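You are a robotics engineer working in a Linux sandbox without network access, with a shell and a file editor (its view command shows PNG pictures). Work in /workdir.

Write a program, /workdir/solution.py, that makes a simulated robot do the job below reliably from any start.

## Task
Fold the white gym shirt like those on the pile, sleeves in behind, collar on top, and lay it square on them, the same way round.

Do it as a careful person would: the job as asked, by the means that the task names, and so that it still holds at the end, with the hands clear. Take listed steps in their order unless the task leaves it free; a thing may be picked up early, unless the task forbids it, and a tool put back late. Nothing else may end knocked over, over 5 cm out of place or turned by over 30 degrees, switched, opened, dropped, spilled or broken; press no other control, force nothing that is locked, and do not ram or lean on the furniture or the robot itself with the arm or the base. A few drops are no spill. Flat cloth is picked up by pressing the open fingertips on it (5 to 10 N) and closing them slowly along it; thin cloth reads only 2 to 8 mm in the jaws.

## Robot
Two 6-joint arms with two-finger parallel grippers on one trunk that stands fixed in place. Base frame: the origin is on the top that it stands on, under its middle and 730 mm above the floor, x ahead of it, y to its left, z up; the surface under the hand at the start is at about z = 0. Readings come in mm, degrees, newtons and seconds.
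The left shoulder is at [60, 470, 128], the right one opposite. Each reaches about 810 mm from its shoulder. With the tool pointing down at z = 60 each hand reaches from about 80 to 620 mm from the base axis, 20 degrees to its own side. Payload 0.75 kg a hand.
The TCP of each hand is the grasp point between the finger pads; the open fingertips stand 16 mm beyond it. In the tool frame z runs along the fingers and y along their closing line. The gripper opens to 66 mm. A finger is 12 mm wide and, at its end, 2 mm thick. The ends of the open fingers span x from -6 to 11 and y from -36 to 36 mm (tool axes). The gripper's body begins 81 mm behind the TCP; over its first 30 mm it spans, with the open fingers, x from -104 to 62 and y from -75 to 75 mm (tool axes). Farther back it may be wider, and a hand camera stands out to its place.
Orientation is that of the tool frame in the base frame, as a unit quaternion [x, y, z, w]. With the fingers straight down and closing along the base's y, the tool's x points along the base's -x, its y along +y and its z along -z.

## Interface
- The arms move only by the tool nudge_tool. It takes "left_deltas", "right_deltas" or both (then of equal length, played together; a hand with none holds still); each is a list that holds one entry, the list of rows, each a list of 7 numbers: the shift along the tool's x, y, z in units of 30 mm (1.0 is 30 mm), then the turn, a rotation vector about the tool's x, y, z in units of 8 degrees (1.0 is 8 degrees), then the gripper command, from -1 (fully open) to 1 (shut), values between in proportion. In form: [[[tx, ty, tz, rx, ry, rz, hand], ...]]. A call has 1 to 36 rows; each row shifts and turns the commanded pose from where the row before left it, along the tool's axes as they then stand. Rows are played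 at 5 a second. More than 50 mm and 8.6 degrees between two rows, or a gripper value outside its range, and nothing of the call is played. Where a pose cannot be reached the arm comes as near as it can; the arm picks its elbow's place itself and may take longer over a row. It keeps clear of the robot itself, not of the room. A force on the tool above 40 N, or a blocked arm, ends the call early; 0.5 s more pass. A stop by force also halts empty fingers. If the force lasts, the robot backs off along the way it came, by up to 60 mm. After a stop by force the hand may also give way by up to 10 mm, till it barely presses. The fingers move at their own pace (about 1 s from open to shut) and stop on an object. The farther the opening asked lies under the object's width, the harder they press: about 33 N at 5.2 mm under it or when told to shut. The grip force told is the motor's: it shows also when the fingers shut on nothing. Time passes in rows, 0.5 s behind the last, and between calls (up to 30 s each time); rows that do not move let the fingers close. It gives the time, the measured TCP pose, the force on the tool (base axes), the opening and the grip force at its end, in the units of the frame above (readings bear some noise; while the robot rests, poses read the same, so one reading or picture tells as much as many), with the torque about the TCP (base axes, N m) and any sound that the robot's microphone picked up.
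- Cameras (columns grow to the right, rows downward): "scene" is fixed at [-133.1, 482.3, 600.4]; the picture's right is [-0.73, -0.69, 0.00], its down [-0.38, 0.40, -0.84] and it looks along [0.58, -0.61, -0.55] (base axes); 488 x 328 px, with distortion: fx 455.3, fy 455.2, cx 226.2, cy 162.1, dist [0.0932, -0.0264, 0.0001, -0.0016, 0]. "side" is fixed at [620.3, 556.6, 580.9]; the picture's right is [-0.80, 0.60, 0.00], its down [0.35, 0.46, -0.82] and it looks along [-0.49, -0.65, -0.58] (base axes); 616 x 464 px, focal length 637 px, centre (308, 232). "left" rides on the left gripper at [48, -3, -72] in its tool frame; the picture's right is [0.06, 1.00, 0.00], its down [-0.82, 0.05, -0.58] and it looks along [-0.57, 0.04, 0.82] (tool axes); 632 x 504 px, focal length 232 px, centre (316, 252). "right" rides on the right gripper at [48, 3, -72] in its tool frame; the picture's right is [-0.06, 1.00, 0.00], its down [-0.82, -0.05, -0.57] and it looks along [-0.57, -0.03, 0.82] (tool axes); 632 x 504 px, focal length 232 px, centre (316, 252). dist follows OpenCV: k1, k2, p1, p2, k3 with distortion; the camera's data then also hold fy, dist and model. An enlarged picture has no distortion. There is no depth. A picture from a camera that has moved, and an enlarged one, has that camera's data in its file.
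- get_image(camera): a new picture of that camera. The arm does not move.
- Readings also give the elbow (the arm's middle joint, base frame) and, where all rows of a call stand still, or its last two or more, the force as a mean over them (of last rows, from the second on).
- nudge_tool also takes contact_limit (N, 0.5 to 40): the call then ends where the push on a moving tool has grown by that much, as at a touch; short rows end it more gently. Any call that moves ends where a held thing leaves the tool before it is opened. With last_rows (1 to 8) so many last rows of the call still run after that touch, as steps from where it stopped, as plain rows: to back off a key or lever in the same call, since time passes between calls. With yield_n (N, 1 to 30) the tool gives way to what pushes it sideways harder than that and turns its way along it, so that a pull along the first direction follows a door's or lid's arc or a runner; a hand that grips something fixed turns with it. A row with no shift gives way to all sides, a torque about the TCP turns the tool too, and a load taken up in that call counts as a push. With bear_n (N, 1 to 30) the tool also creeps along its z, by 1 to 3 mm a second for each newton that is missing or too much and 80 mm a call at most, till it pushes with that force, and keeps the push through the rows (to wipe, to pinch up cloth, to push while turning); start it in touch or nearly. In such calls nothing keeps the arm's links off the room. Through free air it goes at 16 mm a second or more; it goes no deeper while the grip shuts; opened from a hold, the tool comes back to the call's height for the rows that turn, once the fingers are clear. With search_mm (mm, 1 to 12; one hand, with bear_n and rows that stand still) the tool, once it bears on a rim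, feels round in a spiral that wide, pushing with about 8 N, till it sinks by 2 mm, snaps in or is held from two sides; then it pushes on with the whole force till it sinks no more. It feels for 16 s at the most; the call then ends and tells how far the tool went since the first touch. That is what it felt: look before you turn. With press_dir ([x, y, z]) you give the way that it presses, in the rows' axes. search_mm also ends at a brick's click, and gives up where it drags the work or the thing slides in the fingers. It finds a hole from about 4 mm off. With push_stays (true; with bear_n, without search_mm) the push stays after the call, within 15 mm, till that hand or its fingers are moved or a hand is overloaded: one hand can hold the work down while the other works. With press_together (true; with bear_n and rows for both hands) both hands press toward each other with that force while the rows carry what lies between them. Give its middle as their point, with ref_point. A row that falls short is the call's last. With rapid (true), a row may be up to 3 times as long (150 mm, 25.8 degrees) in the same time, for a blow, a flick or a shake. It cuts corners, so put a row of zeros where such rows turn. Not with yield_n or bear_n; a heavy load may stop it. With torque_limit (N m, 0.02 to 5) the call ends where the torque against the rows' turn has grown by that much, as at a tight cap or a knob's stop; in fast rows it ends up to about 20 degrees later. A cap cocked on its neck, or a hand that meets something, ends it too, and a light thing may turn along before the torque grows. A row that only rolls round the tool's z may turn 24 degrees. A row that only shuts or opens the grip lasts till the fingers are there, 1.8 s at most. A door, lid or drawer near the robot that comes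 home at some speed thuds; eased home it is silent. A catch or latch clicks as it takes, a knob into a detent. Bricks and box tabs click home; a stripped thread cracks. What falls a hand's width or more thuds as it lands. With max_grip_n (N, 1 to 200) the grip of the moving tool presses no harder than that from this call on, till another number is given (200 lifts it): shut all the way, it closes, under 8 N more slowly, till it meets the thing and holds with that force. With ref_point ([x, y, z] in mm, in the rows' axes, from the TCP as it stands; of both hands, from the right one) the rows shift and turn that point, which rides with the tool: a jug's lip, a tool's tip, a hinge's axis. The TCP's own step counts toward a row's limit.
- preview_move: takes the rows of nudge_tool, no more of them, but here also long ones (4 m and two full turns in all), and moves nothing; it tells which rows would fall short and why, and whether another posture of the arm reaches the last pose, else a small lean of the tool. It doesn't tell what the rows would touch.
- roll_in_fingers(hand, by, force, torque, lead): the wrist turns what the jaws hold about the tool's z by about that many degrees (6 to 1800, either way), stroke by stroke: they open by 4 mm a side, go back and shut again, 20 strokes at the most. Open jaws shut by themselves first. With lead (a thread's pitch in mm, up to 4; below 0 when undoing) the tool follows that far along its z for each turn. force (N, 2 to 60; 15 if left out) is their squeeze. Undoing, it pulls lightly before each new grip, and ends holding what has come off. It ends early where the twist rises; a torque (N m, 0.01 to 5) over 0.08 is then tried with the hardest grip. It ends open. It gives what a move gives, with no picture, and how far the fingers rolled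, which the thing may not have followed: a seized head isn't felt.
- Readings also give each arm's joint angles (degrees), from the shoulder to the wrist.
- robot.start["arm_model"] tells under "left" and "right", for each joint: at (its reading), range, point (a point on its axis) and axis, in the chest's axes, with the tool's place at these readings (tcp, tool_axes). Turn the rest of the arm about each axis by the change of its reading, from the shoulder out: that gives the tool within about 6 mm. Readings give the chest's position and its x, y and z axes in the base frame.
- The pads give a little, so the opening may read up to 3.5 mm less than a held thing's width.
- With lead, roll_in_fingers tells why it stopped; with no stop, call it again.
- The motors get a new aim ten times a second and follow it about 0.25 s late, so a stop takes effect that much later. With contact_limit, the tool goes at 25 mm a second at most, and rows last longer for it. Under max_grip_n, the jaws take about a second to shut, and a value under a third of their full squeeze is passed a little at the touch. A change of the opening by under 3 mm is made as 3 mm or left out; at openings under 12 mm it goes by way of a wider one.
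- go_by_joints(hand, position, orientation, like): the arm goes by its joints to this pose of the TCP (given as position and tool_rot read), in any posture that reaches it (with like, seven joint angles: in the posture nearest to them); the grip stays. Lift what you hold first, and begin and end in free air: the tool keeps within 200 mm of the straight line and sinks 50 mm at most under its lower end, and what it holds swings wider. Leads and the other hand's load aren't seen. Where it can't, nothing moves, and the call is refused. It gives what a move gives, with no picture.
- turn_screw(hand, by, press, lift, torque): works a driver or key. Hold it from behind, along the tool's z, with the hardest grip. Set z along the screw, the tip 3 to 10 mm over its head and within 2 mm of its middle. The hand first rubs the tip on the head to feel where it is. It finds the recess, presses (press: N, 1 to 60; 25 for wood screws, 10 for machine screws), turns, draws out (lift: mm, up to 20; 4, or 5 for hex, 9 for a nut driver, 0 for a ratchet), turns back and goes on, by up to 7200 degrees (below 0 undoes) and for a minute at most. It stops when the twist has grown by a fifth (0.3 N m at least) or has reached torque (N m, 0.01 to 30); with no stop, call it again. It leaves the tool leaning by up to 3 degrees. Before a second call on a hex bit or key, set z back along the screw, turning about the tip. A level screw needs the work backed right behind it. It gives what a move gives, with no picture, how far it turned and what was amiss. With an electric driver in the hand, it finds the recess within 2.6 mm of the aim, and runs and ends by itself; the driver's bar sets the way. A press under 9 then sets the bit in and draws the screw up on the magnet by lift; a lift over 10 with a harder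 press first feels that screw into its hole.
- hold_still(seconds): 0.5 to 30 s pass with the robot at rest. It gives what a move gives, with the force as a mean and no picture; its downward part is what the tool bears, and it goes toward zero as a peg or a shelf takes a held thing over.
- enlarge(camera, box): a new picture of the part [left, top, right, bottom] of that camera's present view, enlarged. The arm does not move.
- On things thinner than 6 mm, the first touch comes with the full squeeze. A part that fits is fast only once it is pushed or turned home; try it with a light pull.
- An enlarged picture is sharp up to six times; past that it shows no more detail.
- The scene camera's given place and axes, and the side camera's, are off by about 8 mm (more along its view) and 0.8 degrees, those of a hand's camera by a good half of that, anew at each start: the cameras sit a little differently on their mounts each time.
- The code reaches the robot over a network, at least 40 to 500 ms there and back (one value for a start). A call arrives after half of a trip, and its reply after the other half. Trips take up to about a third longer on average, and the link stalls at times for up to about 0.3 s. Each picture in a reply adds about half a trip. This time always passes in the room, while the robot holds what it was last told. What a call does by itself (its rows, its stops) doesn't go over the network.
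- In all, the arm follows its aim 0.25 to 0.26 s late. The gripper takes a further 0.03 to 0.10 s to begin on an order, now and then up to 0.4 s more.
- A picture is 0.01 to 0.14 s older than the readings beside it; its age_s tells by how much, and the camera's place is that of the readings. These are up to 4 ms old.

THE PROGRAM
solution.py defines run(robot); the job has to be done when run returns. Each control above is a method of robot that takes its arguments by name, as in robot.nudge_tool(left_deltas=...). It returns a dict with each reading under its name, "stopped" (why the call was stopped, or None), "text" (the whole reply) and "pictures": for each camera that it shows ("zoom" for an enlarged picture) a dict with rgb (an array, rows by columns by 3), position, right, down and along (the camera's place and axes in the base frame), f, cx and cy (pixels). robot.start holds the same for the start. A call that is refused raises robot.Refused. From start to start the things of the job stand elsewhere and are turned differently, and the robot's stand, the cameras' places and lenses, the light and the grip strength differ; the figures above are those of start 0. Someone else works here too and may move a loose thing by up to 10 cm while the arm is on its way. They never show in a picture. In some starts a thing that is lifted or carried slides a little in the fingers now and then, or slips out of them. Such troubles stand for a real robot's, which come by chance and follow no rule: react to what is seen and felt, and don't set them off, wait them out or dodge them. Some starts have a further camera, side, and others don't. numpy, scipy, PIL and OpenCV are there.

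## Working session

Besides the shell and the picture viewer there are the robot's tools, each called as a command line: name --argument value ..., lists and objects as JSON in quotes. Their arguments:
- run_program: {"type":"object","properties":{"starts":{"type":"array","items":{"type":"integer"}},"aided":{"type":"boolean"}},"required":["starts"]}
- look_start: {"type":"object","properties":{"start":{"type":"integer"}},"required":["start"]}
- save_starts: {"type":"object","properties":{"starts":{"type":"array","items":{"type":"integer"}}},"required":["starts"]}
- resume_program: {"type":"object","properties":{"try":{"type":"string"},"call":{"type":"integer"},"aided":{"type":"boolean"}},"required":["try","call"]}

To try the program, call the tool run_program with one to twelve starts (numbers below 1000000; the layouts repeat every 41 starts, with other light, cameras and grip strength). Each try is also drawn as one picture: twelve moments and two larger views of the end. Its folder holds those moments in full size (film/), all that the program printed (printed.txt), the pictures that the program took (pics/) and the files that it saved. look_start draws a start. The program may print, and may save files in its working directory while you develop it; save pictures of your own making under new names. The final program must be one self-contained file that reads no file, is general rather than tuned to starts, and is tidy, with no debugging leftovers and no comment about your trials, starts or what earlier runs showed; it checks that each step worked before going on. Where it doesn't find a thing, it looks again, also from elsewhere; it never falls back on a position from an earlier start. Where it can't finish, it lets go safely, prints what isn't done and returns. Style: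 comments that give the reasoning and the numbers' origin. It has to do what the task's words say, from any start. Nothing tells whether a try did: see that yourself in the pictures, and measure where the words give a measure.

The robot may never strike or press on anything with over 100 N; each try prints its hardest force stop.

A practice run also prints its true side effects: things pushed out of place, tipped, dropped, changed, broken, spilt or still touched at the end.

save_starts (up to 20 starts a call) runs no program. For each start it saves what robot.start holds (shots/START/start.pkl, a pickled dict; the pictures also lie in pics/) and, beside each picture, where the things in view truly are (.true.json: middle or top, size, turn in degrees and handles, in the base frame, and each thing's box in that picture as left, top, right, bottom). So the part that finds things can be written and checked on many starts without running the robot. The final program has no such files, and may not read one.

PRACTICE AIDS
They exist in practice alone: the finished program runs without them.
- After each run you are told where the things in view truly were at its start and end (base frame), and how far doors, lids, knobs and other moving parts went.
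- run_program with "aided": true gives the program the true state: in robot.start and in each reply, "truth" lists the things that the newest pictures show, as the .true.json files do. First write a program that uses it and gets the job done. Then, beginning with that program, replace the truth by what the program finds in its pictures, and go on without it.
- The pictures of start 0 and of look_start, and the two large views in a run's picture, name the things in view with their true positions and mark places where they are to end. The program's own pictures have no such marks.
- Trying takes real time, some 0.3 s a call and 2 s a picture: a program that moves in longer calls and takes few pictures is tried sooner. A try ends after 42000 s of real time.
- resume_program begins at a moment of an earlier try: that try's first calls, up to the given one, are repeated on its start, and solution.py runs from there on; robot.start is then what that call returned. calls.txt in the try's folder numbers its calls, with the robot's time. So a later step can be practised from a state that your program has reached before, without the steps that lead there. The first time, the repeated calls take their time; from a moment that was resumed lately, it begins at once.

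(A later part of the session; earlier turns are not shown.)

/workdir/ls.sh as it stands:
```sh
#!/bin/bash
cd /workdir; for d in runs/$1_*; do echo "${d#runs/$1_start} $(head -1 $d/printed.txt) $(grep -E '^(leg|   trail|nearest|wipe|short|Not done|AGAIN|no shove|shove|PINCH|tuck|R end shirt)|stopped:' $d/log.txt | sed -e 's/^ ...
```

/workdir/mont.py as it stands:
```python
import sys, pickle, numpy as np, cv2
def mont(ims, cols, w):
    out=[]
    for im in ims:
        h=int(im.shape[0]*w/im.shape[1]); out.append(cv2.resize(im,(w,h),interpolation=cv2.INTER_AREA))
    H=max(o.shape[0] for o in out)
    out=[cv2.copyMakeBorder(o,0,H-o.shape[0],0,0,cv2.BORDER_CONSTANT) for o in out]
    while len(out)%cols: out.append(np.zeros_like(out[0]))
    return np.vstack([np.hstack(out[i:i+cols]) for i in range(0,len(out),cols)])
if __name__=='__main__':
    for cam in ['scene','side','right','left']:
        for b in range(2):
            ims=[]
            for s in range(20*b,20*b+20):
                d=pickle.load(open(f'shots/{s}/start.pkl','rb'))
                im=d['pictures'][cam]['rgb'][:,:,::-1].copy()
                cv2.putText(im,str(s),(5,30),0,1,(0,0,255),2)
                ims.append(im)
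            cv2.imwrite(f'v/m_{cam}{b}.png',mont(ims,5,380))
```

run_program --starts '[776212,877976,772977,460192,704475,259873,881229,109939,967540,724657,475216,277802]'

```text
start 776212: the program ran to its end; ended at 173 s after 131 calls; force stops 0; side effects: none; picture: runs/057_start776212/film.png
truly, at the start (base frame, mm): white gym shirt middle [366.0, 122.0, 2.0], its own corners (two of the hem, then the upper outer ends) [[137.0, -47.0, 2.0], [133.0, 286.0, 2.0], [478.0, 376.0, 3.0], [484.0, -129.0, 3.0]], the middle of its top edge [569.0, 125.0, 2.0], 100% lying open; peg basket middle [362.0, 520.0, 35.0], turned -90.0 degrees; folded gym shirt middle [324.0, -340.0, 31.0], turned -93.0 degrees; folded gym shirt middle [334.0, -351.0, 10.0], turned -95.0 degrees
truly, at the end (base frame, mm): white gym shirt middle [313.0, -334.0, 53.0], its own corners (two of the hem, then the upper outer ends) [[394.0, -298.0, 51.0], [386.0, -379.0, 51.0], [331.0, -338.0, 49.0], [346.0, -398.0, 55.0]], the middle of its top edge [433.0, -326.0, 43.0], 28% lying open; folded gym shirt middle [324.0, -340.0, 31.0], turned -93.0 degrees; folded gym shirt middle [334.0, -351.0, 10.0], turned -95.0 degrees; peg basket middle [362.0, 520.0, 35.0], turned -90.0 degrees

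start 877976: the program ran to its end; ended at 172 s after 121 calls; force stops 0; side effects: none; picture: runs/057_start877976/film.png
truly, at the start (base frame, mm): white gym shirt middle [376.0, 120.0, 2.0], its own corners (two of the hem, then the upper outer ends) [[152.0, -56.0, 2.0], [138.0, 277.0, 2.0], [480.0, 377.0, 3.0], [501.0, -127.0, 3.0]], the middle of its top edge [579.0, 129.0, 2.0], 100% lying open; peg basket middle [312.0, 570.0, 35.0], turned -90.0 degrees; folded gym shirt middle [218.0, -269.0, 31.0], turned -92.0 degrees; folded gym shirt middle [228.0, -280.0, 10.0], turned -95.0 degrees
truly, at the end (base frame, mm): white gym shirt middle [209.0, -266.0, 53.0], its own corners (two of the hem, then the upper outer ends) [[291.0, -237.0, 50.0], [287.0, -311.0, 50.0], [247.0, -221.0, 51.0], [244.0, -322.0, 57.0]], the middle of its top edge [323.0, -290.0, 44.0], 28% lying open; folded gym shirt middle [216.0, -269.0, 31.0], turned -92.0 degrees; folded gym shirt middle [228.0, -280.0, 10.0], turned -95.0 degrees; peg basket middle [312.0, 570.0, 35.0], turned -90.0 degrees

start 772977: the program ran to its end; ended at 180 s after 121 calls; force stops 0; side effects: none; picture: runs/057_start772977/film.png
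truly, at the start (base frame, mm): white gym shirt middle [424.0, 106.0, 2.0], its own corners (two of the hem, then the upper outer ends) [[171.0, -25.0, 2.0], [219.0, 304.0, 2.0], [574.0, 339.0, 3.0], [501.0, -160.0, 3.0]], the middle of its top edge [625.0, 77.0, 2.0], 100% lying open; folded gym shirt middle [276.0, -285.0, 31.0], turned -98.0 degrees; peg basket middle [362.0, 520.0, 35.0], turned -90.0 degrees; folded gym shirt middle [284.0, -300.0, 10.0], turned -101.0 degrees
truly, at the end (base frame, mm): white gym shirt middle [268.0, -285.0, 53.0], its own corners (two of the hem, then the upper outer ends) [[359.0, -258.0, 51.0], [337.0, -338.0, 50.0], [324.0, -247.0, 51.0], [295.0, -346.0, 56.0]], the middle of its top edge [384.0, -301.0, 43.0], 28% lying open; folded gym shirt middle [275.0, -285.0, 31.0], turned -98.0 degrees; folded gym shirt middle [284.0, -300.0, 10.0], turned -101.0 degrees; peg basket middle [362.0, 520.0, 35.0], turned -90.0 degrees

start 460192: the program ran to its end; ended at 187 s after 121 calls; force stops 0; side effects: none; picture: runs/057_start460192/film.png
truly, at the start (base frame, mm): white gym shirt middle [376.0, 100.0, 2.0], its own corners (two of the hem, then the upper outer ends) [[171.0, -99.0, 2.0], [123.0, 231.0, 2.0], [453.0, 366.0, 3.0], [527.0, -133.0, 3.0]], the middle of its top edge [577.0, 130.0, 2.0], 100% lying open; peg basket middle [362.0, 520.0, 35.0], turned -90.0 degrees; folded gym shirt middle [275.0, -315.0, 31.0], turned -73.0 degrees; folded gym shirt middle [288.0, -315.0, 10.0], turned -76.0 degrees
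truly, at the end (base frame, mm): white gym shirt middle [268.0, -316.0, 53.0], its own corners (two of the hem, then the upper outer ends) [[329.0, -260.0, 51.0], [342.0, -324.0, 50.0], [293.0, -252.0, 51.0], [334.0, -350.0, 57.0]], the middle of its top edge [386.0, -287.0, 43.0], 29% lying open; folded gym shirt middle [275.0, -316.0, 31.0], turned -73.0 degrees; folded gym shirt middle [288.0, -315.0, 10.0], turned -76.0 degrees; peg basket middle [362.0, 520.0, 35.0], turned -90.0 degrees

start 704475: the program ran to its end; ended at 172 s after 127 calls; force stops 0; side effects: none; picture: runs/057_start704475/film.png
truly, at the start (base frame, mm): white gym shirt middle [373.0, 74.0, 2.0], its own corners (two of the hem, then the upper outer ends) [[159.0, -115.0, 2.0], [126.0, 216.0, 2.0], [462.0, 336.0, 3.0], [512.0, -166.0, 3.0]], the middle of its top edge [575.0, 94.0, 2.0], 100% lying open; peg basket middle [362.0, 520.0, 35.0], turned -90.0 degrees; folded gym shirt middle [295.0, -388.0, 31.0], turned -98.0 degrees; folded gym shirt middle [304.0, -403.0, 10.0], turned -101.0 degrees
truly, at the end (base frame, mm): white gym shirt middle [293.0, -383.0, 53.0], its own corners (two of the hem, then the upper outer ends) [[373.0, -361.0, 52.0], [349.0, -427.0, 50.0], [334.0, -352.0, 50.0], [317.0, -425.0, 59.0]], the middle of its top edge [412.0, -400.0, 36.0], 29% lying open; folded gym shirt middle [294.0, -387.0, 31.0], turned -98.0 degrees; folded gym shirt middle [304.0, -403.0, 10.0], turned -101.0 degrees

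start 259873: the program ran to its end; ended at 190 s after 121 calls; force stops 0; side effects: none; picture: runs/057_start259873/film.png
truly, at the start (base frame, mm): white gym shirt middle [319.0, 147.0, 2.0], its own corners (two of the hem, then the upper outer ends) [[70.0, 9.0, 2.0], [108.0, 339.0, 2.0], [462.0, 385.0, 3.0], [404.0, -117.0, 3.0]], the middle of its top edge [521.0, 124.0, 2.0], 100% lying open; folded gym shirt middle [331.0, -289.0, 31.0], turned -74.0 degrees; folded gym shirt middle [345.0, -288.0, 10.0], turned -77.0 degrees; peg basket middle [312.0, 520.0, 35.0], turned -90.0 degrees
truly, at the end (base frame, mm): white gym shirt middle [320.0, -288.0, 53.0], its own corners (two of the hem, then the upper outer ends) [[391.0, -234.0, 51.0], [410.0, -296.0, 51.0], [343.0, -278.0, 46.0], [370.0, -325.0, 56.0]], the middle of its top edge [429.0, -263.0, 43.0], 28% lying open; folded gym shirt middle [331.0, -289.0, 31.0], turned -74.0 degrees; folded gym shirt middle [345.0, -288.0, 10.0], turned -77.0 degrees; peg basket middle [312.0, 520.0, 35.0], turned -90.0 degrees

start 881229: the program ran to its end; ended at 178 s after 121 calls; force stops 0; side effects: none; picture: runs/057_start881229/film.png
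truly, at the start (base frame, mm): white gym shirt middle [355.0, 66.0, 2.0], its own corners (two of the hem, then the upper outer ends) [[126.0, -103.0, 2.0], [122.0, 230.0, 2.0], [467.0, 320.0, 3.0], [473.0, -185.0, 3.0]], the middle of its top edge [558.0, 69.0, 2.0], 100% lying open; folded gym shirt middle [279.0, -260.0, 31.0], turned -77.0 degrees; folded gym shirt middle [292.0, -259.0, 10.0], turned -80.0 degrees; peg basket middle [362.0, 520.0, 35.0], turned -90.0 degrees
truly, at the end (base frame, mm): white gym shirt middle [271.0, -260.0, 55.0], its own corners (two of the hem, then the upper outer ends) [[346.0, -201.0, 50.0], [357.0, -275.0, 51.0], [283.0, -246.0, 52.0], [311.0, -293.0, 55.0]], the middle of its top edge [383.0, -245.0, 43.0], 27% lying open; folded gym shirt middle [279.0, -260.0, 31.0], turned -77.0 degrees; folded gym shirt middle [292.0, -259.0, 10.0], turned -80.0 degrees; peg basket middle [362.0, 520.0, 35.0], turned -90.0 degrees

start 109939: the program ran to its end; ended at 238 s after 127 calls; force stops 0; side effects: none; picture: runs/057_start109939/film.png
truly, at the start (base frame, mm): white gym shirt middle [374.0, 39.0, 2.0], its own corners (two of the hem, then the upper outer ends) [[105.0, -56.0, 2.0], [198.0, 264.0, 2.0], [555.0, 250.0, 3.0], [414.0, -235.0, 3.0]], the middle of its top edge [569.0, -17.0, 2.0], 100% lying open; peg basket middle [312.0, 470.0, 35.0], turned -90.0 degrees; folded gym shirt middle [363.0, -354.0, 31.0], turned -86.0 degrees; folded gym shirt middle [376.0, -359.0, 10.0], turned -89.0 degrees
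truly, at the end (base frame, mm): white gym shirt middle [352.0, -354.0, 54.0], its own corners (two of the hem, then the upper outer ends) [[439.0, -311.0, 51.0], [440.0, -386.0, 50.0], [388.0, -309.0, 50.0], [388.0, -408.0, 57.0]], the middle of its top edge [463.0, -362.0, 43.0], 27% lying open; folded gym shirt middle [363.0, -354.0, 31.0], turned -86.0 degrees; folded gym shirt middle [376.0, -359.0, 10.0], turned -89.0 degrees; peg basket middle [312.0, 470.0, 35.0], turned -90.0 degrees

start 967540: the program ran to its end; ended at 182 s after 121 calls; force stops 0; side effects: none; picture: runs/057_start967540/film.png
truly, at the start (base frame, mm): white gym shirt middle [429.0, 44.0, 2.0], its own corners (two of the hem, then the upper outer ends) [[175.0, -86.0, 2.0], [225.0, 243.0, 2.0], [580.0, 277.0, 3.0], [505.0, -222.0, 3.0]], the middle of its top edge [630.0, 14.0, 2.0], 100% lying open; folded gym shirt middle [310.0, -362.0, 31.0], turned -88.0 degrees; folded gym shirt middle [321.0, -370.0, 10.0], turned -91.0 degrees; peg basket middle [362.0, 470.0, 35.0], turned -90.0 degrees
truly, at the end (base frame, mm): white gym shirt middle [301.0, -360.0, 53.0], its own corners (two of the hem, then the upper outer ends) [[378.0, -310.0, 51.0], [379.0, -403.0, 50.0], [327.0, -318.0, 46.0], [343.0, -412.0, 55.0]], the middle of its top edge [426.0, -359.0, 42.0], 30% lying open; folded gym shirt middle [310.0, -362.0, 31.0], turned -88.0 degrees; folded gym shirt middle [321.0, -370.0, 10.0], turned -91.0 degrees; peg basket middle [362.0, 470.0, 35.0], turned -90.0 degrees

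start 724657: the program ran to its end; ended at 180 s after 126 calls; force stops 0; side effects: none; picture: runs/057_start724657/film.png
truly, at the start (base frame, mm): white gym shirt middle [342.0, 111.0, 2.0], its own corners (two of the hem, then the upper outer ends) [[170.0, -117.0, 2.0], [71.0, 201.0, 2.0], [375.0, 385.0, 3.0], [527.0, -96.0, 3.0]], the middle of its top edge [535.0, 171.0, 2.0], 100% lying open; peg basket middle [362.0, 520.0, 35.0], turned -90.0 degrees; folded gym shirt middle [322.0, -308.0, 31.0], turned -118.0 degrees; folded gym shirt middle [326.0, -315.0, 10.0], turned -120.0 degrees
truly, at the end (base frame, mm): white gym shirt middle [308.0, -301.0, 53.0], its own corners (two of the hem, then the upper outer ends) [[402.0, -313.0, 51.0], [356.0, -375.0, 50.0], [373.0, -288.0, 53.0], [330.0, -337.0, 51.0]], the middle of its top edge [409.0, -354.0, 43.0], 28% lying open; folded gym shirt middle [322.0, -308.0, 31.0], turned -118.0 degrees; folded gym shirt middle [326.0, -315.0, 10.0], turned -120.0 degrees; peg basket middle [362.0, 520.0, 35.0], turned -90.0 degrees

start 475216: the program ran to its end; ended at 176 s after 121 calls; force stops 0; side effects: none; picture: runs/057_start475216/film.png
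truly, at the start (base frame, mm): white gym shirt middle [456.0, 48.0, 2.0], its own corners (two of the hem, then the upper outer ends) [[231.0, -127.0, 2.0], [218.0, 206.0, 2.0], [561.0, 305.0, 3.0], [581.0, -200.0, 3.0]], the middle of its top edge [659.0, 56.0, 2.0], 100% lying open; peg basket middle [362.0, 520.0, 35.0], turned -90.0 degrees; folded gym shirt middle [398.0, -356.0, 31.0], turned -99.0 degrees; folded gym shirt middle [406.0, -371.0, 10.0], turned -102.0 degrees
truly, at the end (base frame, mm): white gym shirt middle [389.0, -352.0, 52.0], its own corners (two of the hem, then the upper outer ends) [[482.0, -338.0, 52.0], [461.0, -401.0, 50.0], [446.0, -309.0, 51.0], [413.0, -409.0, 55.0]], the middle of its top edge [499.0, -372.0, 43.0], 28% lying open; folded gym shirt middle [398.0, -356.0, 31.0], turned -99.0 degrees; folded gym shirt middle [406.0, -371.0, 10.0], turned -102.0 degrees

start 277802: the program ran to its end; ended at 168 s after 121 calls; force stops 0; side effects: none; picture: runs/057_start277802/film.png
truly, at the start (base frame, mm): white gym shirt middle [311.0, 72.0, 2.0], its own corners (two of the hem, then the upper outer ends) [[72.0, -83.0, 2.0], [88.0, 249.0, 2.0], [438.0, 318.0, 3.0], [413.0, -186.0, 3.0]], the middle of its top edge [514.0, 62.0, 2.0], 100% lying open; peg basket middle [312.0, 470.0, 35.0], turned -90.0 degrees; folded gym shirt middle [315.0, -386.0, 31.0], turned -80.0 degrees; folded gym shirt middle [328.0, -385.0, 10.0], turned -83.0 degrees
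truly, at the end (base frame, mm): white gym shirt middle [303.0, -385.0, 53.0], its own corners (two of the hem, then the upper outer ends) [[377.0, -333.0, 51.0], [379.0, -423.0, 50.0], [336.0, -329.0, 51.0], [347.0, -425.0, 54.0]], the middle of its top edge [424.0, -369.0, 43.0], 30% lying open; folded gym shirt middle [315.0, -386.0, 31.0], turned -80.0 degrees; folded gym shirt middle [328.0, -385.0, 10.0], turned -83.0 degrees; peg basket middle [312.0, 470.0, 35.0], turned -90.0 degrees
```

```bash
cd /workdir && ./ls.sh 057 && python3 t21.py 057 && python3 fv.py 057 4
```

```text
109939  1.8 3.1|2.8|3.8 3.8|4.2 3.1|3.5|0 0|-3|t-18 0 0.9|-1|t-15 -5 0.9|-1|0|1|0|1|3|wipe 5|short -2.5|
259873  3.2 3.5|2.9 2.6|4.5 4.2|3.8|0 0|-3|t-19 0 0.9|-1|t-13 -3 1|-1|-1|0|-1|0|1|wipe 5|short -1.5|
277802  2.5 3.4|2.8 3.4|3.6 4.2|3.4|0 0|-4|t-4 0 1|-2|t-5 -1 1|-3|-2|-2|-1|1|1|wipe 5|short 9.3|
460192  2 4.2|3.7 3.9|3.4 3.9|3.4|0 0|-2|t-8 4 1|0|t-7 3 0.9|1|1|2|1|2|4|wipe 5|short 9.4|
475216  2.4 4.5|3 3|3.6 3.6|3.3|0 0|-4|t-13 -1 0.9|-3|t-12 -5 0.8|-2|-2|-1|-2|0|1|wipe 5|short -0.3|
704475  1.6 4.3|2|3.1 2.7|3.5 3.9|3.9|0 0|-4|t-4 0 1|-2|t-1 1 1|-1|-1|0|0|2|3|wipe 5|short 9.8|
724657  2.5 3.1|2.9 4.3|3.2 0|2.9|4.3|0 0|-3|t2 2 0.8|-2|t-2 2 0.9|-1|-1|0|0|1|1|wipe 5|short -4.4|
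772977  2.6 3.3|2.6 3.3|3.3 3|4.6|0 0|-4|t-6 -4 0.9|-2|t-4 -4 0.9|-2|-1|-1|-1|1|2|wipe 5|short 3.6|
776212  2.2 2.9|2.9 3.5|3.4 1.3|1.8|1.9|3.5|0 0|-3|t23 11 0.9|-1|t19 11 1|-1|0|0|0|2|2|wipe 5|short 6.6|
877976  2.8 4.2|2.8 3.4|3.9 3.1|3.1|0 0|-3|t-21 -6 1|-1|t-13 -9 0.7|-1|-1|1|2|3|4|wipe 5|short 1.9|
881229  2.4 3.4|3.1 3.1|2.6 4.1|4.1|0 0|-2|t-9 -0 1|0|t-9 -1 1|0|0|1|1|2|3|wipe 5|short 2.9|
967540  2.4 3.5|2.8 3.8|3.8 3.5|3.8|0 0|-3|t-18 -4 0.9|-2|t-14 -3 0.8|-1|-1|0|-1|1|1|wipe 5|short 9.2|
057_start109939 smooth-final 0.72 pile-final 0.70 pile-smooth 0.64 pile-folded 0.62
057_start259873 smooth-final 0.75 pile-final 0.74 pile-smooth 0.67 pile-folded 0.61
057_start277802 smooth-final 0.87 pile-final 0.72 pile-smooth 0.72 pile-folded 0.70
057_start460192 smooth-final 0.87 pile-final 0.72 pile-smooth 0.63 pile-folded 0.66
057_start475216 smooth-final 0.82 pile-final 0.73 pile-smooth 0.70 pile-folded 0.66
057_start704475 smooth-final 0.84 pile-final 0.69 pile-smooth 0.67 pile-folded 0.66
057_start724657 smooth-final 0.79 pile-final 0.68 pile-smooth 0.68 pile-folded 0.55
057_start772977 smooth-final 0.75 pile-final 0.64 pile-smooth 0.78 pile-folded 0.41
057_start776212 smooth-final 0.89 pile-final 0.73 pile-smooth 0.73 pile-folded 0.63
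057_start877976 smooth-final 0.77 pile-final 0.69 pile-smooth 0.74 pile-folded 0.64
057_start881229 smooth-final 0.60 pile-final 0.69 pile-smooth 0.59 pile-folded 0.46
057_start967540 smooth-final 0.92 pile-final 0.74 pile-smooth 0.76 pile-folded 0.73
```

View /workdir/v/show.png

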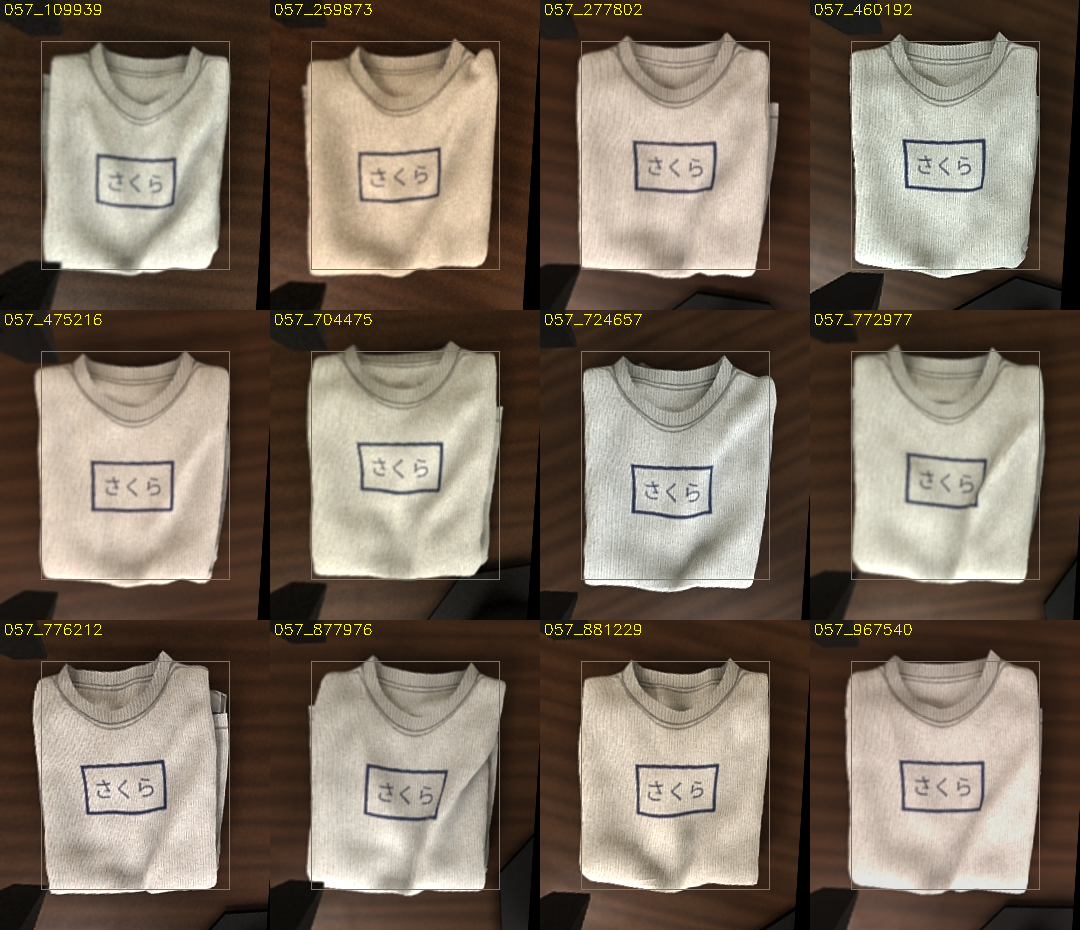

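```bash
cd /workdir && cat ob.py; python3 ob.py 057 '' 4 2>&1 | tail -3
```

```text
# ob.py RUN a+b cols : oblique final views (left hand's last picture), cropped about the pile
import sys,pickle
exec(''.join(open(f).read() for f in ('p1_core.py','p2_vision.py')))
from mont import mont
ims=[]
for s in sys.argv[2].split('+'):
    st,err,pics=pickle.load(open(f'runs/{sys.argv[1]}_start{s}/views.pkl','rb'))
    arm=Arm('left',st); arm.errors=err['left']
    n,cam,p,J,T=[q for q in pics if q[1]=='left'][-1]
    rgb=cv2.imdecode(p['rgb'],1); v=View(dict(p,rgb=rgb),arm); pos=v.camera()[0]; c=at_height(J['pile'],40)
    a=(c-pos)/np.linalg.norm(c-pos); r=np.cross(a,UP); r/=np.linalg.norm(r); d=np.cross(a,r)
    g=np.meshgrid(np.arange(-170,170,.8),np.arange(-100,100,.8))
    im=v.sample(rgb,c+g[0][...,None]*r+g[1][...,None]*d); im=np.clip(im*235/np.percentile(im,97),0,255).astype(np.uint8)[...,::-1].copy()
    cv2.putText(im,s,(3,14),0,0.5,(0,255,255),1); ims.append(im)
k=int(sys.argv[3]); ims+=[ims[0]*0]*(-len(ims)%k)
cv2.imwrite('v/show.png',np.vstack([np.hstack(ims[i:i+k]) for i in range(0,len(ims),k)]))
    st,err,pics=pickle.load(open(f'runs/{sys.argv[1]}_start{s}/views.pkl','rb'))
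                            ~~~~^^^^^^^^^^^^^^^^^^^^^^^^^^^^^^^^^^^^^^^^^^^^^^^
FileNotFoundError: [Errno 2] No such file or directory: 'runs/057_start/views.pkl'
```

```bash
cd /workdir && grep -vE '^\s+#' runs/057_start776212/log.txt | cut -c1-220 | sed -n 1,90p
```

```text
      l tip [232.5 257.1 324.4] err [ 2.5 -2.9 -5.6] rot [1.1 0.3 0.5] F [ 0.9 -0.1 -2.5] w 65.9
      r tip [ 252.  -317.5  330.2] err [2.  2.5 0.2] rot [0.5 0.  0.1] F [3.2 2.3 3.9] w 65.9
      l tip [374.6 331.9 285.3] err [-5.4  1.9  5.3] rot [-1.  -0.5 -0.3] F [-4.7  1.4 -4.1] w 65.9
      r tip [ 325.  -237.   321.8] err [-5.  -7.   1.8] rot [ 0.2 -0.1 -0. ] F [-4.5 -4.2 -5. ] w 65.9
      l tip [326.5 297.3 311.8] err [ 6.5 -2.7 -8.2] rot [ 0.6  1.3 -0.6] F [ 1.1 -0.1 -2.5] w 65.9
      r tip [ 303.8 -346.7  296.8] err [ 3.8  3.3 -3.2] rot [-0.3  0.6 -0.5] F [4.  2.1 4.1] w 65.9
      l tip [400.7 330.6 253.9] err [0.7 0.6 3.9] rot [-0.4 -0.1  0.8] F [ 5.5 -3.4  2.9] w 65.9
      r tip [ 225.3 -134.5  333.2] err [-4.7 -4.5  3.2] rot [ 0.1 -0.8  0.3] F [-1.8 -5.6 -4.8] w 65.9
      l tip [190.5 349.6 221.2] err [ 0.5 -0.4  1.2] rot [-0.4 -1.2 -0. ] F [ 2.4 -1.1  2.2] w 65.9
      r tip [377.  -59.1 199.6] err [-3.   0.9 -0.4] rot [-0.6  0.2 -0.1] F [-5.8 -7.4 -3.5] w 65.9
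      l tip [325.8 175.3 170.4] err [-4.2  5.3  0.4] rot [ 0.6 -0.1 -0.5] F [-3.3  5.4 -2.6] w 65.9
      r tip [ 266.  -135.9  180.7] err [ 6.   4.1 -9.3] rot [-0.6  0.5  0.3] F [3.2 6.2 1.6] w 65.9
survey [136.1 119.9   1. ] [ 327.2 -339.2   -2. ] [221.2 178.6] far 808.0
slide [136.1 119.9   1. ] -> [ 343.5 -112.    90.9] {'left': array([375., 130.]), 'right': array([ 35., -30.])} 23
      l tip [508.8 250.4  71.8] err [ 0.  -6.2  4.7] rot [-0.7 -0.3  0.3] F [ 1.6 -0.6  1.1] w 19.5
      r tip [166.2  87.5  83.9] err [ 1.8  1.1 17.4] rot [ 1.2 -0.8 -0.4] F [0.4 1.3 1.8] w 19.8
   hover left [-0.9 -0.5] 0.93
   hover right [0.7 0.3] 1.00
      l tip [508.6 256.2  10.6] err [-0.1 -0.4 -1.4] rot [-0.1 -0.1  0. ] F [1.  0.2 1.4] w 19.5
      r tip [169.9  90.3  10.9] err [-0.6  0.4 -1. ] rot [ 0.2 -0.4  0.4] F [-0.3  2.8  2.3] w 19.8
      l tip [510.3 255.6   2.6] err [ 1.6 -0.6 -8. ] rot [-0.1 -0.2  0.1] F [-0.5 -1.1 12.7] w 19.5
      r tip [171.3  92.    0.6] err [  1.4   1.7 -10.4] rot [0.5 0.  0. ] F [-0.2  1.  10. ] w 19.8
      l tip [208.3 269.8   1.9] err [ 3.6  2.5 -0.6] rot [ 0.2 -0.2 -0.1] F [ 5.6 -0.9  9. ] w 19.5
      r tip [372.7 -81.6   0.6] err [-3.4  1.2  0. ] rot [ 0.4  0.  -0.2] F [-7.  -6.2  8.9] w 19.8
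      l tip [220.5 264.2 240. ] err [ -2.    0.4 -10.2] rot [1.3 1.4 0.3] F [-0.9 -0.4 -3.7] w 65.4
      r tip [265.  -54.3 229.9] err [  7.    2.5 -19.9] rot [-2.8  1.2  0.1] F [4.1 8.4 3.3] w 65.9
measure [ 343.5 -112.    90.9    0.     0.     0.     0.     0.     0. ] -> [ 337.2 -111.4   89.     0.     0.     0.     0.     0.     0. ] borne 0.99
fold left [570.8 215.2   2. ] [317.3 219.8  14. ] yaw -59 lean 9 roll 35 +0 slack 12 head 31
fold right [469.  -95.8   2. ] [384.9 -94.3  14. ] yaw 89 lean 11 roll 35 +0 slack 17 head 43
      l tip [587.9 230.1  78.5] err [-0.3 -5.1 12.9] rot [-0.8 -0.  -0.2] F [-11.3   4.5  -0.2] w 41.4
      r tip [ 492.8 -106.6   77.8] err [-1.4  0.9 12.4] rot [ 1.4 -0.2 -0.1] F [-7.2 -5.2 -0.3] w 41.9
   hover left [-7.9 -6.2] 1.00
   hover right [-4.3  2.9] 1.00
      l tip [585.1 220.4  15.4] err [ 4.1 -0.3  4.2] rot [-0.5 -0.4  0. ] F [ 1.2 -0.2  2.1] w 41.4
      r tip [489.5 -93.8  15.5] err [3.1 1.2 4.2] rot [ 0.8 -0.4 -0.1] F [1.4 1.2 2.2] w 41.9
      l tip [586.  218.9   3.3] err [  0.8  -1.6 -12. ] rot [ 0.  -0.2  0. ] F [-0.4  1.7  7.5] w 41.3
      r tip [489.4 -91.7   1.6] err [ -0.1   2.2 -13.9] rot [-0.  -0.1 -0.2] F [ 1.4 -0.3  7.1] w 41.8
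      l tip [571.2 211.    3.3] err [3.5 2.3 1.3] rot [-0.2 -0.8  0.2] F [ 9.8 -2.5 10.6] w 2.2
      r tip [472.6 -90.9   1.8] err [4.1 0.3 1.4] rot [ 0.4 -0.6 -0.1] F [8.  4.8 8.1] w 2.9
PINCH {'left': 2.2, 'right': 2.9}
      l tip [336.7 219.8  60.6] err [-2.   0.5 -7. ] rot [1.3 1.7 0.2] F [ 3.3 -4.5 -1.3] w 2.2
      r tip [387.5 -97.3  28.8] err [ -4.6  -2.9 -17.2] rot [-2.4  2.  -0.3] F [ 3.7  6.4 -2.1] w 2.7
      l tip [319.4 215.3  24.7] err [ 1.9 -4.6 10.7] rot [-1.5 -1.3 -0.2] F [ 0.5 -0.4  2.7] w 2.2
      r tip [386.  -95.   20.9] err [ 1.2 -0.7  6.9] rot [ 0.7 -0.8  0.1] F [ 1.4  4.5 -1.3] w 2.7
      l tip [169.7 269.7 240.9] err [-1.6  0.9 -9.1] rot [ 1.6  0.3 -0.3] F [-1.  -1.2 -3.9] w 65.9
      r tip [192.2 -63.4 240.4] err [-3.   0.3 -9.5] rot [-1.2 -0.4  0.4] F [ 0.4  1.2 -3.2] w 65.8
measure [ 337.2 -111.4   89.     0.     0.     0.     0.    89.3   91.3] -> [ 339.7 -114.    88.     0.     7.9    0.     0.    95.2   80.6] borne 0.99
stray left 0.0
stray right 0.0
fold left [123.9 224.6   2. ] [378.7 215.6  14. ] yaw 90 lean 4 roll 35 +0 slack 21 head 50
fold right [209.  -91.4   2. ] [298.7 -94.6  14. ] yaw -90 lean 4 roll 35 +0 slack 25 head 50
      l tip [ 99.7 222.2  79.1] err [ 1.3 -3.4 11.3] rot [-1.5 -0.6  0.5] F [ 0.2 -0.1  3.6] w 41.9
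      r tip [184.5 -86.1  87.6] err [ 0.9  4.4 19.6] rot [ 2.5 -0.6 -0.5] F [0.5 0.4 2.8] w 41.8
   hover left [-2.4 -1.7] 1.00
   hover right [-0.8  9.6] 1.00
      l tip [ 99.  223.   13.8] err [-0.9 -0.6  0.7] rot [ 0.  -0.1 -0.5] F [-0.5 -1.2  1.3] w 41.9
      r tip [185.2 -80.4  13.2] err [-1.3  0.6  0.2] rot [ 0.1 -0.1  0.4] F [0.5 1.  2.5] w 41.8
      l tip [100.9 223.    0.5] err [  1.6  -0.  -13.2] rot [ 0.  -0.  -0.2] F [-1.4  0.9 10.4] w 41.9
      r tip [186.  -80.4  -0.1] err [  0.8   0.1 -13.3] rot [-0.2  0.2  0.3] F [-2.8 -3.3 20.9] w 41.9
      l tip [120.3 222.9   1.1] err [-1.4  0.9  2.1] rot [-0.3  0.4  0.4] F [-3.4  3.8  9.6] w 2.9
      r tip [204.5 -81.5   0.4] err [-2.4 -0.7  1.8] rot [ 0.3 -0.   0. ] F [-4.2 -5.7 10.6] w 3.5
PINCH {'left': 2.9, 'right': 3.5}
      l tip [353.9 217.5  63.1] err [-3.   1.2 -4.7] rot [ 1.1 -0.   0.1] F [-5.2  3.8 -0.7] w 2.7
      r tip [292.4 -96.6  24.2] err [ 1.3 -2.2 -8.3] rot [-0.8 -0.2 -0.3] F [-5.6 -6.4 -0.5] w 3.4
      l tip [379.8 214.3  12.6] err [ 1.1 -1.4 -1.5] rot [-0.1  0.2 -0. ] F [-6.9  4.   1. ] w 2.9
      r tip [299.7 -94.9  13.3] err [ 0.9 -0.3 -0.7] rot [-0.1  0.   0.2] F [-6.1 -6.   0.7] w 3.4
      l tip [234.9 258.4 248.4] err [ 4.8 -1.6 -1.7] rot [ 0.5  0.6 -0.4] F [ 2.8 -2.3  2.8] w 65.8
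      r tip [267.9 -53.9 239.6] err [  3.    4.  -10.4] rot [-1.4  1.4  0.3] F [3.4 6.6 3.2] w 65.9
measure [ 339.7 -114.    88.     0.     7.9   86.3   91.3   95.2   80.6] -> [ 337.8 -125.2   89.7   10.2    6.4   85.9   90.2  101.    81.5] borne 1.00
stray left 0.0
stray right 0.0
      r tip [ 329.9 -331.7  290.5] err [ 2.3 -2.4  0.4] rot [ 1.6 -0.3 -0.4] F [5.3 3.1 2.3] w 65.9
pile [ 327.2 -339.2   -2. ] -> [ 329.1 -338.5   -3.3]
slide [ 337.8 -125.2   89.7] -> [587.9  12.7 183.2] {'left': array([405.,   0.]), 'right': array([75.,  0.])} 24
      l tip [340.9 278.7  79.9] err [ 0.9 -1.1  7.9] rot [-0.9 -0.5  0.4] F [ 0.2 -0.8  2.4] w 20.2
      r tip [335.9 -54.8  81.3] err [-2.3 -4.7  9.3] rot [ 0.3 -1.   0.3] F [1.6 0.7 2.6] w 20.0
   hover left [ 1.3 -0.6] 0.91
   hover right [-0.1  0.5] 1.00
      l tip [340.  280.9  16.7] err [ 0.   1.  -0.3] rot [-0.2 -0.1 -0. ] F [ 0.2 -0.3  3. ] w 20.2
      r tip [337.5 -48.5  17.6] err [-0.8  1.7  0.6] rot [ 0.1 -0.3 -0.4] F [0.7 1.1 3.3] w 20.0
      l tip [341.  280.5   2. ] err [  0.8  -0.5 -14.6] rot [-0.1 -0.1 -0. ] F [-1.1 -0.2  5.6] w 20.2
      r tip [338.3 -47.8   0.3] err [  0.8   0.7 -17.3] rot [ 0.2 -0.   0. ] F [ 1.6  1.9 15.3] w 20.2
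      l tip [177.4  -6.8  -1.7] err [ 0.8  3.2 -3.7] rot [ 0.1 -0.3 -0.5] F [-1.3  8.3  5.9] w 20.3
      r tip [513.9   4.7   5.6] err [-6.1 -4.3  5.3] rot [-0.7  0.7 -0.1] F [-6.2 -6.7  4.2] w 20.0
      l tip [253.9 158.6 239.7] err [ -1.9  -6.7 -10.3] rot [1.6 1.3 0.8] F [ 3.3 -5.1  2.5] w 65.8
      r tip [ 263.1 -153.9  239.4] err [  5.7   1.8 -10.5] rot [-0.5  0.5  0.2] F [3.6 5.  2.4] w 65.9
measure [587.9  12.7 183.2  10.2   6.4  85.9  90.2 101.   81.5] -> [586.9  -7.3 179.   16.3   5.5  88.7  86.  104.4  81.7] borne 1.00
fold right [176.8 -74.9   2. ] [582.4 -83.2  24. ] yaw -89 lean 20 roll 0 +20 slack 11 head 43
fold left [177.7  70.7   2. ] [587.2  84.4  24. ] yaw 89 lean 20 roll 0 +20 slack 8 head 43
      r tip [154.9 -97.7  80.1] err [ 1.8 -0.9 13.1] rot [ 1.1 -1.1 -0.4] F [1.2 1.1 2.8] w 39.8
```

```bash
cd /workdir && python3 ob.py 057 $(ls -d runs/057_* | sed 's/.*start//' | paste -sd+) 3; grep -vE '^\s+#' runs/057_start776212/log.txt | cut -c1-220 | sed -n 90,150p
```

```text
      r tip [154.9 -97.7  80.1] err [ 1.8 -0.9 13.1] rot [ 1.1 -1.1 -0.4] F [1.2 1.1 2.8] w 39.8
      l tip [157.3  96.2  78.1] err [ 2.4  2.7 11.2] rot [-1.2 -1.   0.1] F [1.  0.  2.6] w 39.8
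   hover right [-0.4 -0.5] 1.00
   hover left [-1.4 -2.1] 1.00
      r tip [153.4 -80.5  12.7] err [-2.5 -2.  -2.7] rot [-0.2  0.2  0.3] F [-0.1 -1.9  1.6] w 39.8
      l tip [156.3  76.9   9.7] err [ 0.4  4.5 -5.6] rot [ 0.3 -0.1 -0.4] F [-0.8  3.8  1.2] w 39.8
      r tip [153.6 -78.4   2.6] err [  0.2   2.1 -10.1] rot [-0.1  0.   0.3] F [ -2.2 -11.3  11.8] w 40.0
      l tip [156.9  73.7   2.1] err [ 0.5 -3.1 -7.6] rot [ 0.3  0.2 -0.4] F [0.3 9.2 4.4] w 39.7
      r tip [170.8 -73.4   2. ] err [-2.8  5.2  0.4] rot [ 0.5 -0.4  0.2] F [-4.1 -6.2 11.3] w 3.4
      l tip [169.2  70.4   1.5] err [-7.8 -2.6  0.5] rot [-0.3  0.3 -0.3] F [-6.7  9.4  8.8] w 1.3
PINCH {'right': 3.4, 'left': 1.3}
      l tip [173.2  86.1  41.8] err [  5.7  -3.1 -11.4] rot [0.9 0.1 0.1] F [ 2.6 -4.1 -1.4] w 26.2
      l tip [157.7  94.   67.8] err [2.8 0.6 1. ] rot [ 0.3 -0.   0.4] F [ 2.5 -4.8 -1.8] w 46.2
      l tip [155.   73.3  26.6] err [-0.9  0.9 11.5] rot [-1.3 -0.5  0.2] F [0.2 0.7 2. ] w 46.2
      l tip [157.   68.2   5. ] err [  1.6  -5.2 -21.5] rot [0.4 0.1 0.1] F [-0.9  3.8  1.5] w 46.2
      l tip [178.6  60.9   2. ] err [-1.6 -7.  -1.5] rot [-1.  -0.2 -0.4] F [-1.6  6.2  7.8] w 1.8
PINCH {'left': 1.8}
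      l tip [174.9  81.6  36.7] err [ -0.6   0.2 -16.3] rot [ 1.6  0.6 -0.4] F [ 1.8 -5.6 -1.6] w 25.8
      l tip [157.4  94.   66.9] err [2.5 0.6 0.3] rot [ 0.2 -0.2  0.7] F [ 1.8 -4.7 -1.5] w 51.7
      l tip [155.3  74.4  26.7] err [-0.5  2.  11.7] rot [-0.7 -0.3  0.2] F [0.4 4.4 1.3] w 51.7
      l tip [156.7  67.5   6.3] err [  1.   -6.9 -20.3] rot [ 0.1  0.1 -0. ] F [-1.6  4.3  1.8] w 51.7
      l tip [182.5  60.1   3.2] err [-0.4 -7.1 -1.6] rot [-1.  -0.3 -0.6] F [-1.8  4.4  7.4] w 1.9
PINCH {'left': 1.9}
      r tip [551.7 -84.1  59. ] err [ -3.5  -2.8 -12.6] rot [-0.8  1.2 -0.1] F [-9.5 -3.9 -1. ] w 3.2
      l tip [555.9  85.2  61.8] err [ -3.9  -1.  -10.3] rot [ 0.7  1.  -0.1] F [-9.6  4.3 -0.6] w 1.8
      r tip [584.4 -83.5  23.5] err [ 2.  -0.3 -0.6] rot [-0.3  0.2  0. ] F [-11.4  -4.8  -0.6] w 3.4
      l tip [587.1  83.6  23.2] err [-0.  -0.9 -0.8] rot [0.2 0.3 0.3] F [-11.7   5.    0.5] w 1.8
      l tip [377.2 140.6 238.2] err [  5.1   0.4 -11.9] rot [ 0.5  0.3 -0.1] F [ 4.5 -3.5  2.1] w 65.8
      r tip [ 378.  -132.3  237.8] err [  5.4   4.2 -12.2] rot [-0.6  0.4  0.2] F [4.7 5.2 3. ] w 65.9
measure [502.5   2.1  -1. ] [226.2 188.6] -> [506.5  -0.9  -1.6 222.7 189.5] borne 0.99
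      l tip [554.9  75.9  63.3] err [-3.6  2.4 13.2] rot [-0.  -0.5  0.1] F [-9.2  5.1 -0.5] w 44.8
      r tip [549.8 -83.2  61.9] err [-4.6 -5.1 11.8] rot [ 0.3 -0.1 -0.3] F [-9.6 -5.7  0.5] w 45.0
      l tip [559.8  55.6  20.6] err [1.8 0.6 0.1] rot [-0.2 -0.  -0. ] F [-9.7  6.5 -0.1] w 44.8
      r tip [558.4 -58.6  21.4] err [3.5 1.  0.9] rot [ 0.4 -0.2  0.2] F [-11.8  -6.8  -0.2] w 45.0
      l tip [564.   45.2  12.6] err [  4.1 -10.7  -8. ] rot [-0.7 -0.6  0.3] F [-10.4   8.    3.6] w 45.0
      r tip [562.1 -46.4  10.7] err [  3.7  12.2 -10.7] rot [ 0.6 -0.6 -0.4] F [3.2 0.5 6.7] w 45.1
      l tip [552.   65.3  11.7] err [ -7.1 -16.4  -1. ] rot [-1.4  0.5 -0.6] F [  8.9 -10.4   9.9] w 44.8
      r tip [547.8 -69.7   9.2] err [-6.4 16.4 -1.5] rot [0.9 0.5 0.3] F [ 9.3 10.9  9.7] w 45.0
      l tip [382.1 141.5 233.7] err [  6.3   4.4 -16.3] rot [2.2 0.4 0.1] F [ 4.6 -4.3  2.8] w 65.8
      r tip [ 381.2 -143.5  234.1] err [  5.7  -5.  -15.7] rot [-1.9  0.5  0.1] F [6.  5.1 2.5] w 65.9
measure [506.5  -0.9  -1.6] [222.7 189.5] -> [503.6   2.2   0.7 226.5 191.4] borne 0.95
      l tip [298.8 329.3 224. ] err [-1.2 -0.7  4. ] rot [-0.5 -0.4 -0.2] F [ 3.3 -2.7  2. ] w 65.8
      r tip [ 329.1 -329.9  293.7] err [-0.7 -1.4  3.6] rot [ 0.6 -0.3 -0.4] F [5.8 2.2 3.3] w 65.9
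      r tip [ 328.1 -331.9  291.6] err [-1.6 -3.4  1.5] rot [-0.   0.   0.2] F [4.6 1.8 3.8] w 65.9
pile [ 329.1 -338.5   -3.3] -> [ 328.6 -338.4   -3.4]
lack -109.96120711669319
beside [-99.2 350.2] 4.073646200642514
      r tip [464.8 -14.8  81.9] err [ 1.1 -0.1 10.2] rot [ 0.1 -0.5  0.3] F [2.7 1.  3. ] w 57.9
   hover right [-2.7 -3.3] 0.53
      r tip [476.9  -2.   15.3] err [-3.6 -1.4 -5.9] rot [-0.8  0.4 -0. ] F [-5.6 -7.5  1.1] w 57.9
      r tip [483.7   4.6   9.3] err [ 6.8  6.7 -6. ] rot [ 0.6 -0.6 -0. ] F [-6.4 -7.   6.7] w 57.9
      r tip [ 566.4 -356.8    6.6] err [ 1.   8.5 -2.7] rot [0.8 0.1 0.5] F [7.3 4.8 9.2] w 57.8
      r tip [ 398.4 -362.   243.9] err [ 2.9 -5.6 -6. ] rot [-0.9  1.6 -0.4] F [5.  2.  2.7] w 65.9
measure [ 585.2 -367.5   -6.4] [226.5 191.4] -> [ 587.2 -363.4   -6.4  223.6  190.2] borne 0.91
      r tip [ 323.1 -330.5  294.2] err [-6.  -2.2  4.1] rot [ 0.4 -1.6 -0.6] F [-3.5 -3.4 -4.7] w 65.9
pile [ 328.6 -338.4   -3.4] -> [ 328.3 -337.9   -3.3]
lack -113.17446875463874
beside [  7.5 -10.7] -3.1102445853290988
      r tip [ 483.8 -344.3   83.1] err [1.4 4.3 6.1] rot [ 0.  -0.2  0.6] F [1.2 0.4 2.5] w 36.0
   hover right [-2.2 -2.2] 0.82
      r tip [ 481.8 -347.9   20.2] err [ 1.3  0.5 -1.9] rot [ 0.2 -0.3  0.3] F [0.4 0.4 2.2] w 36.0
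```

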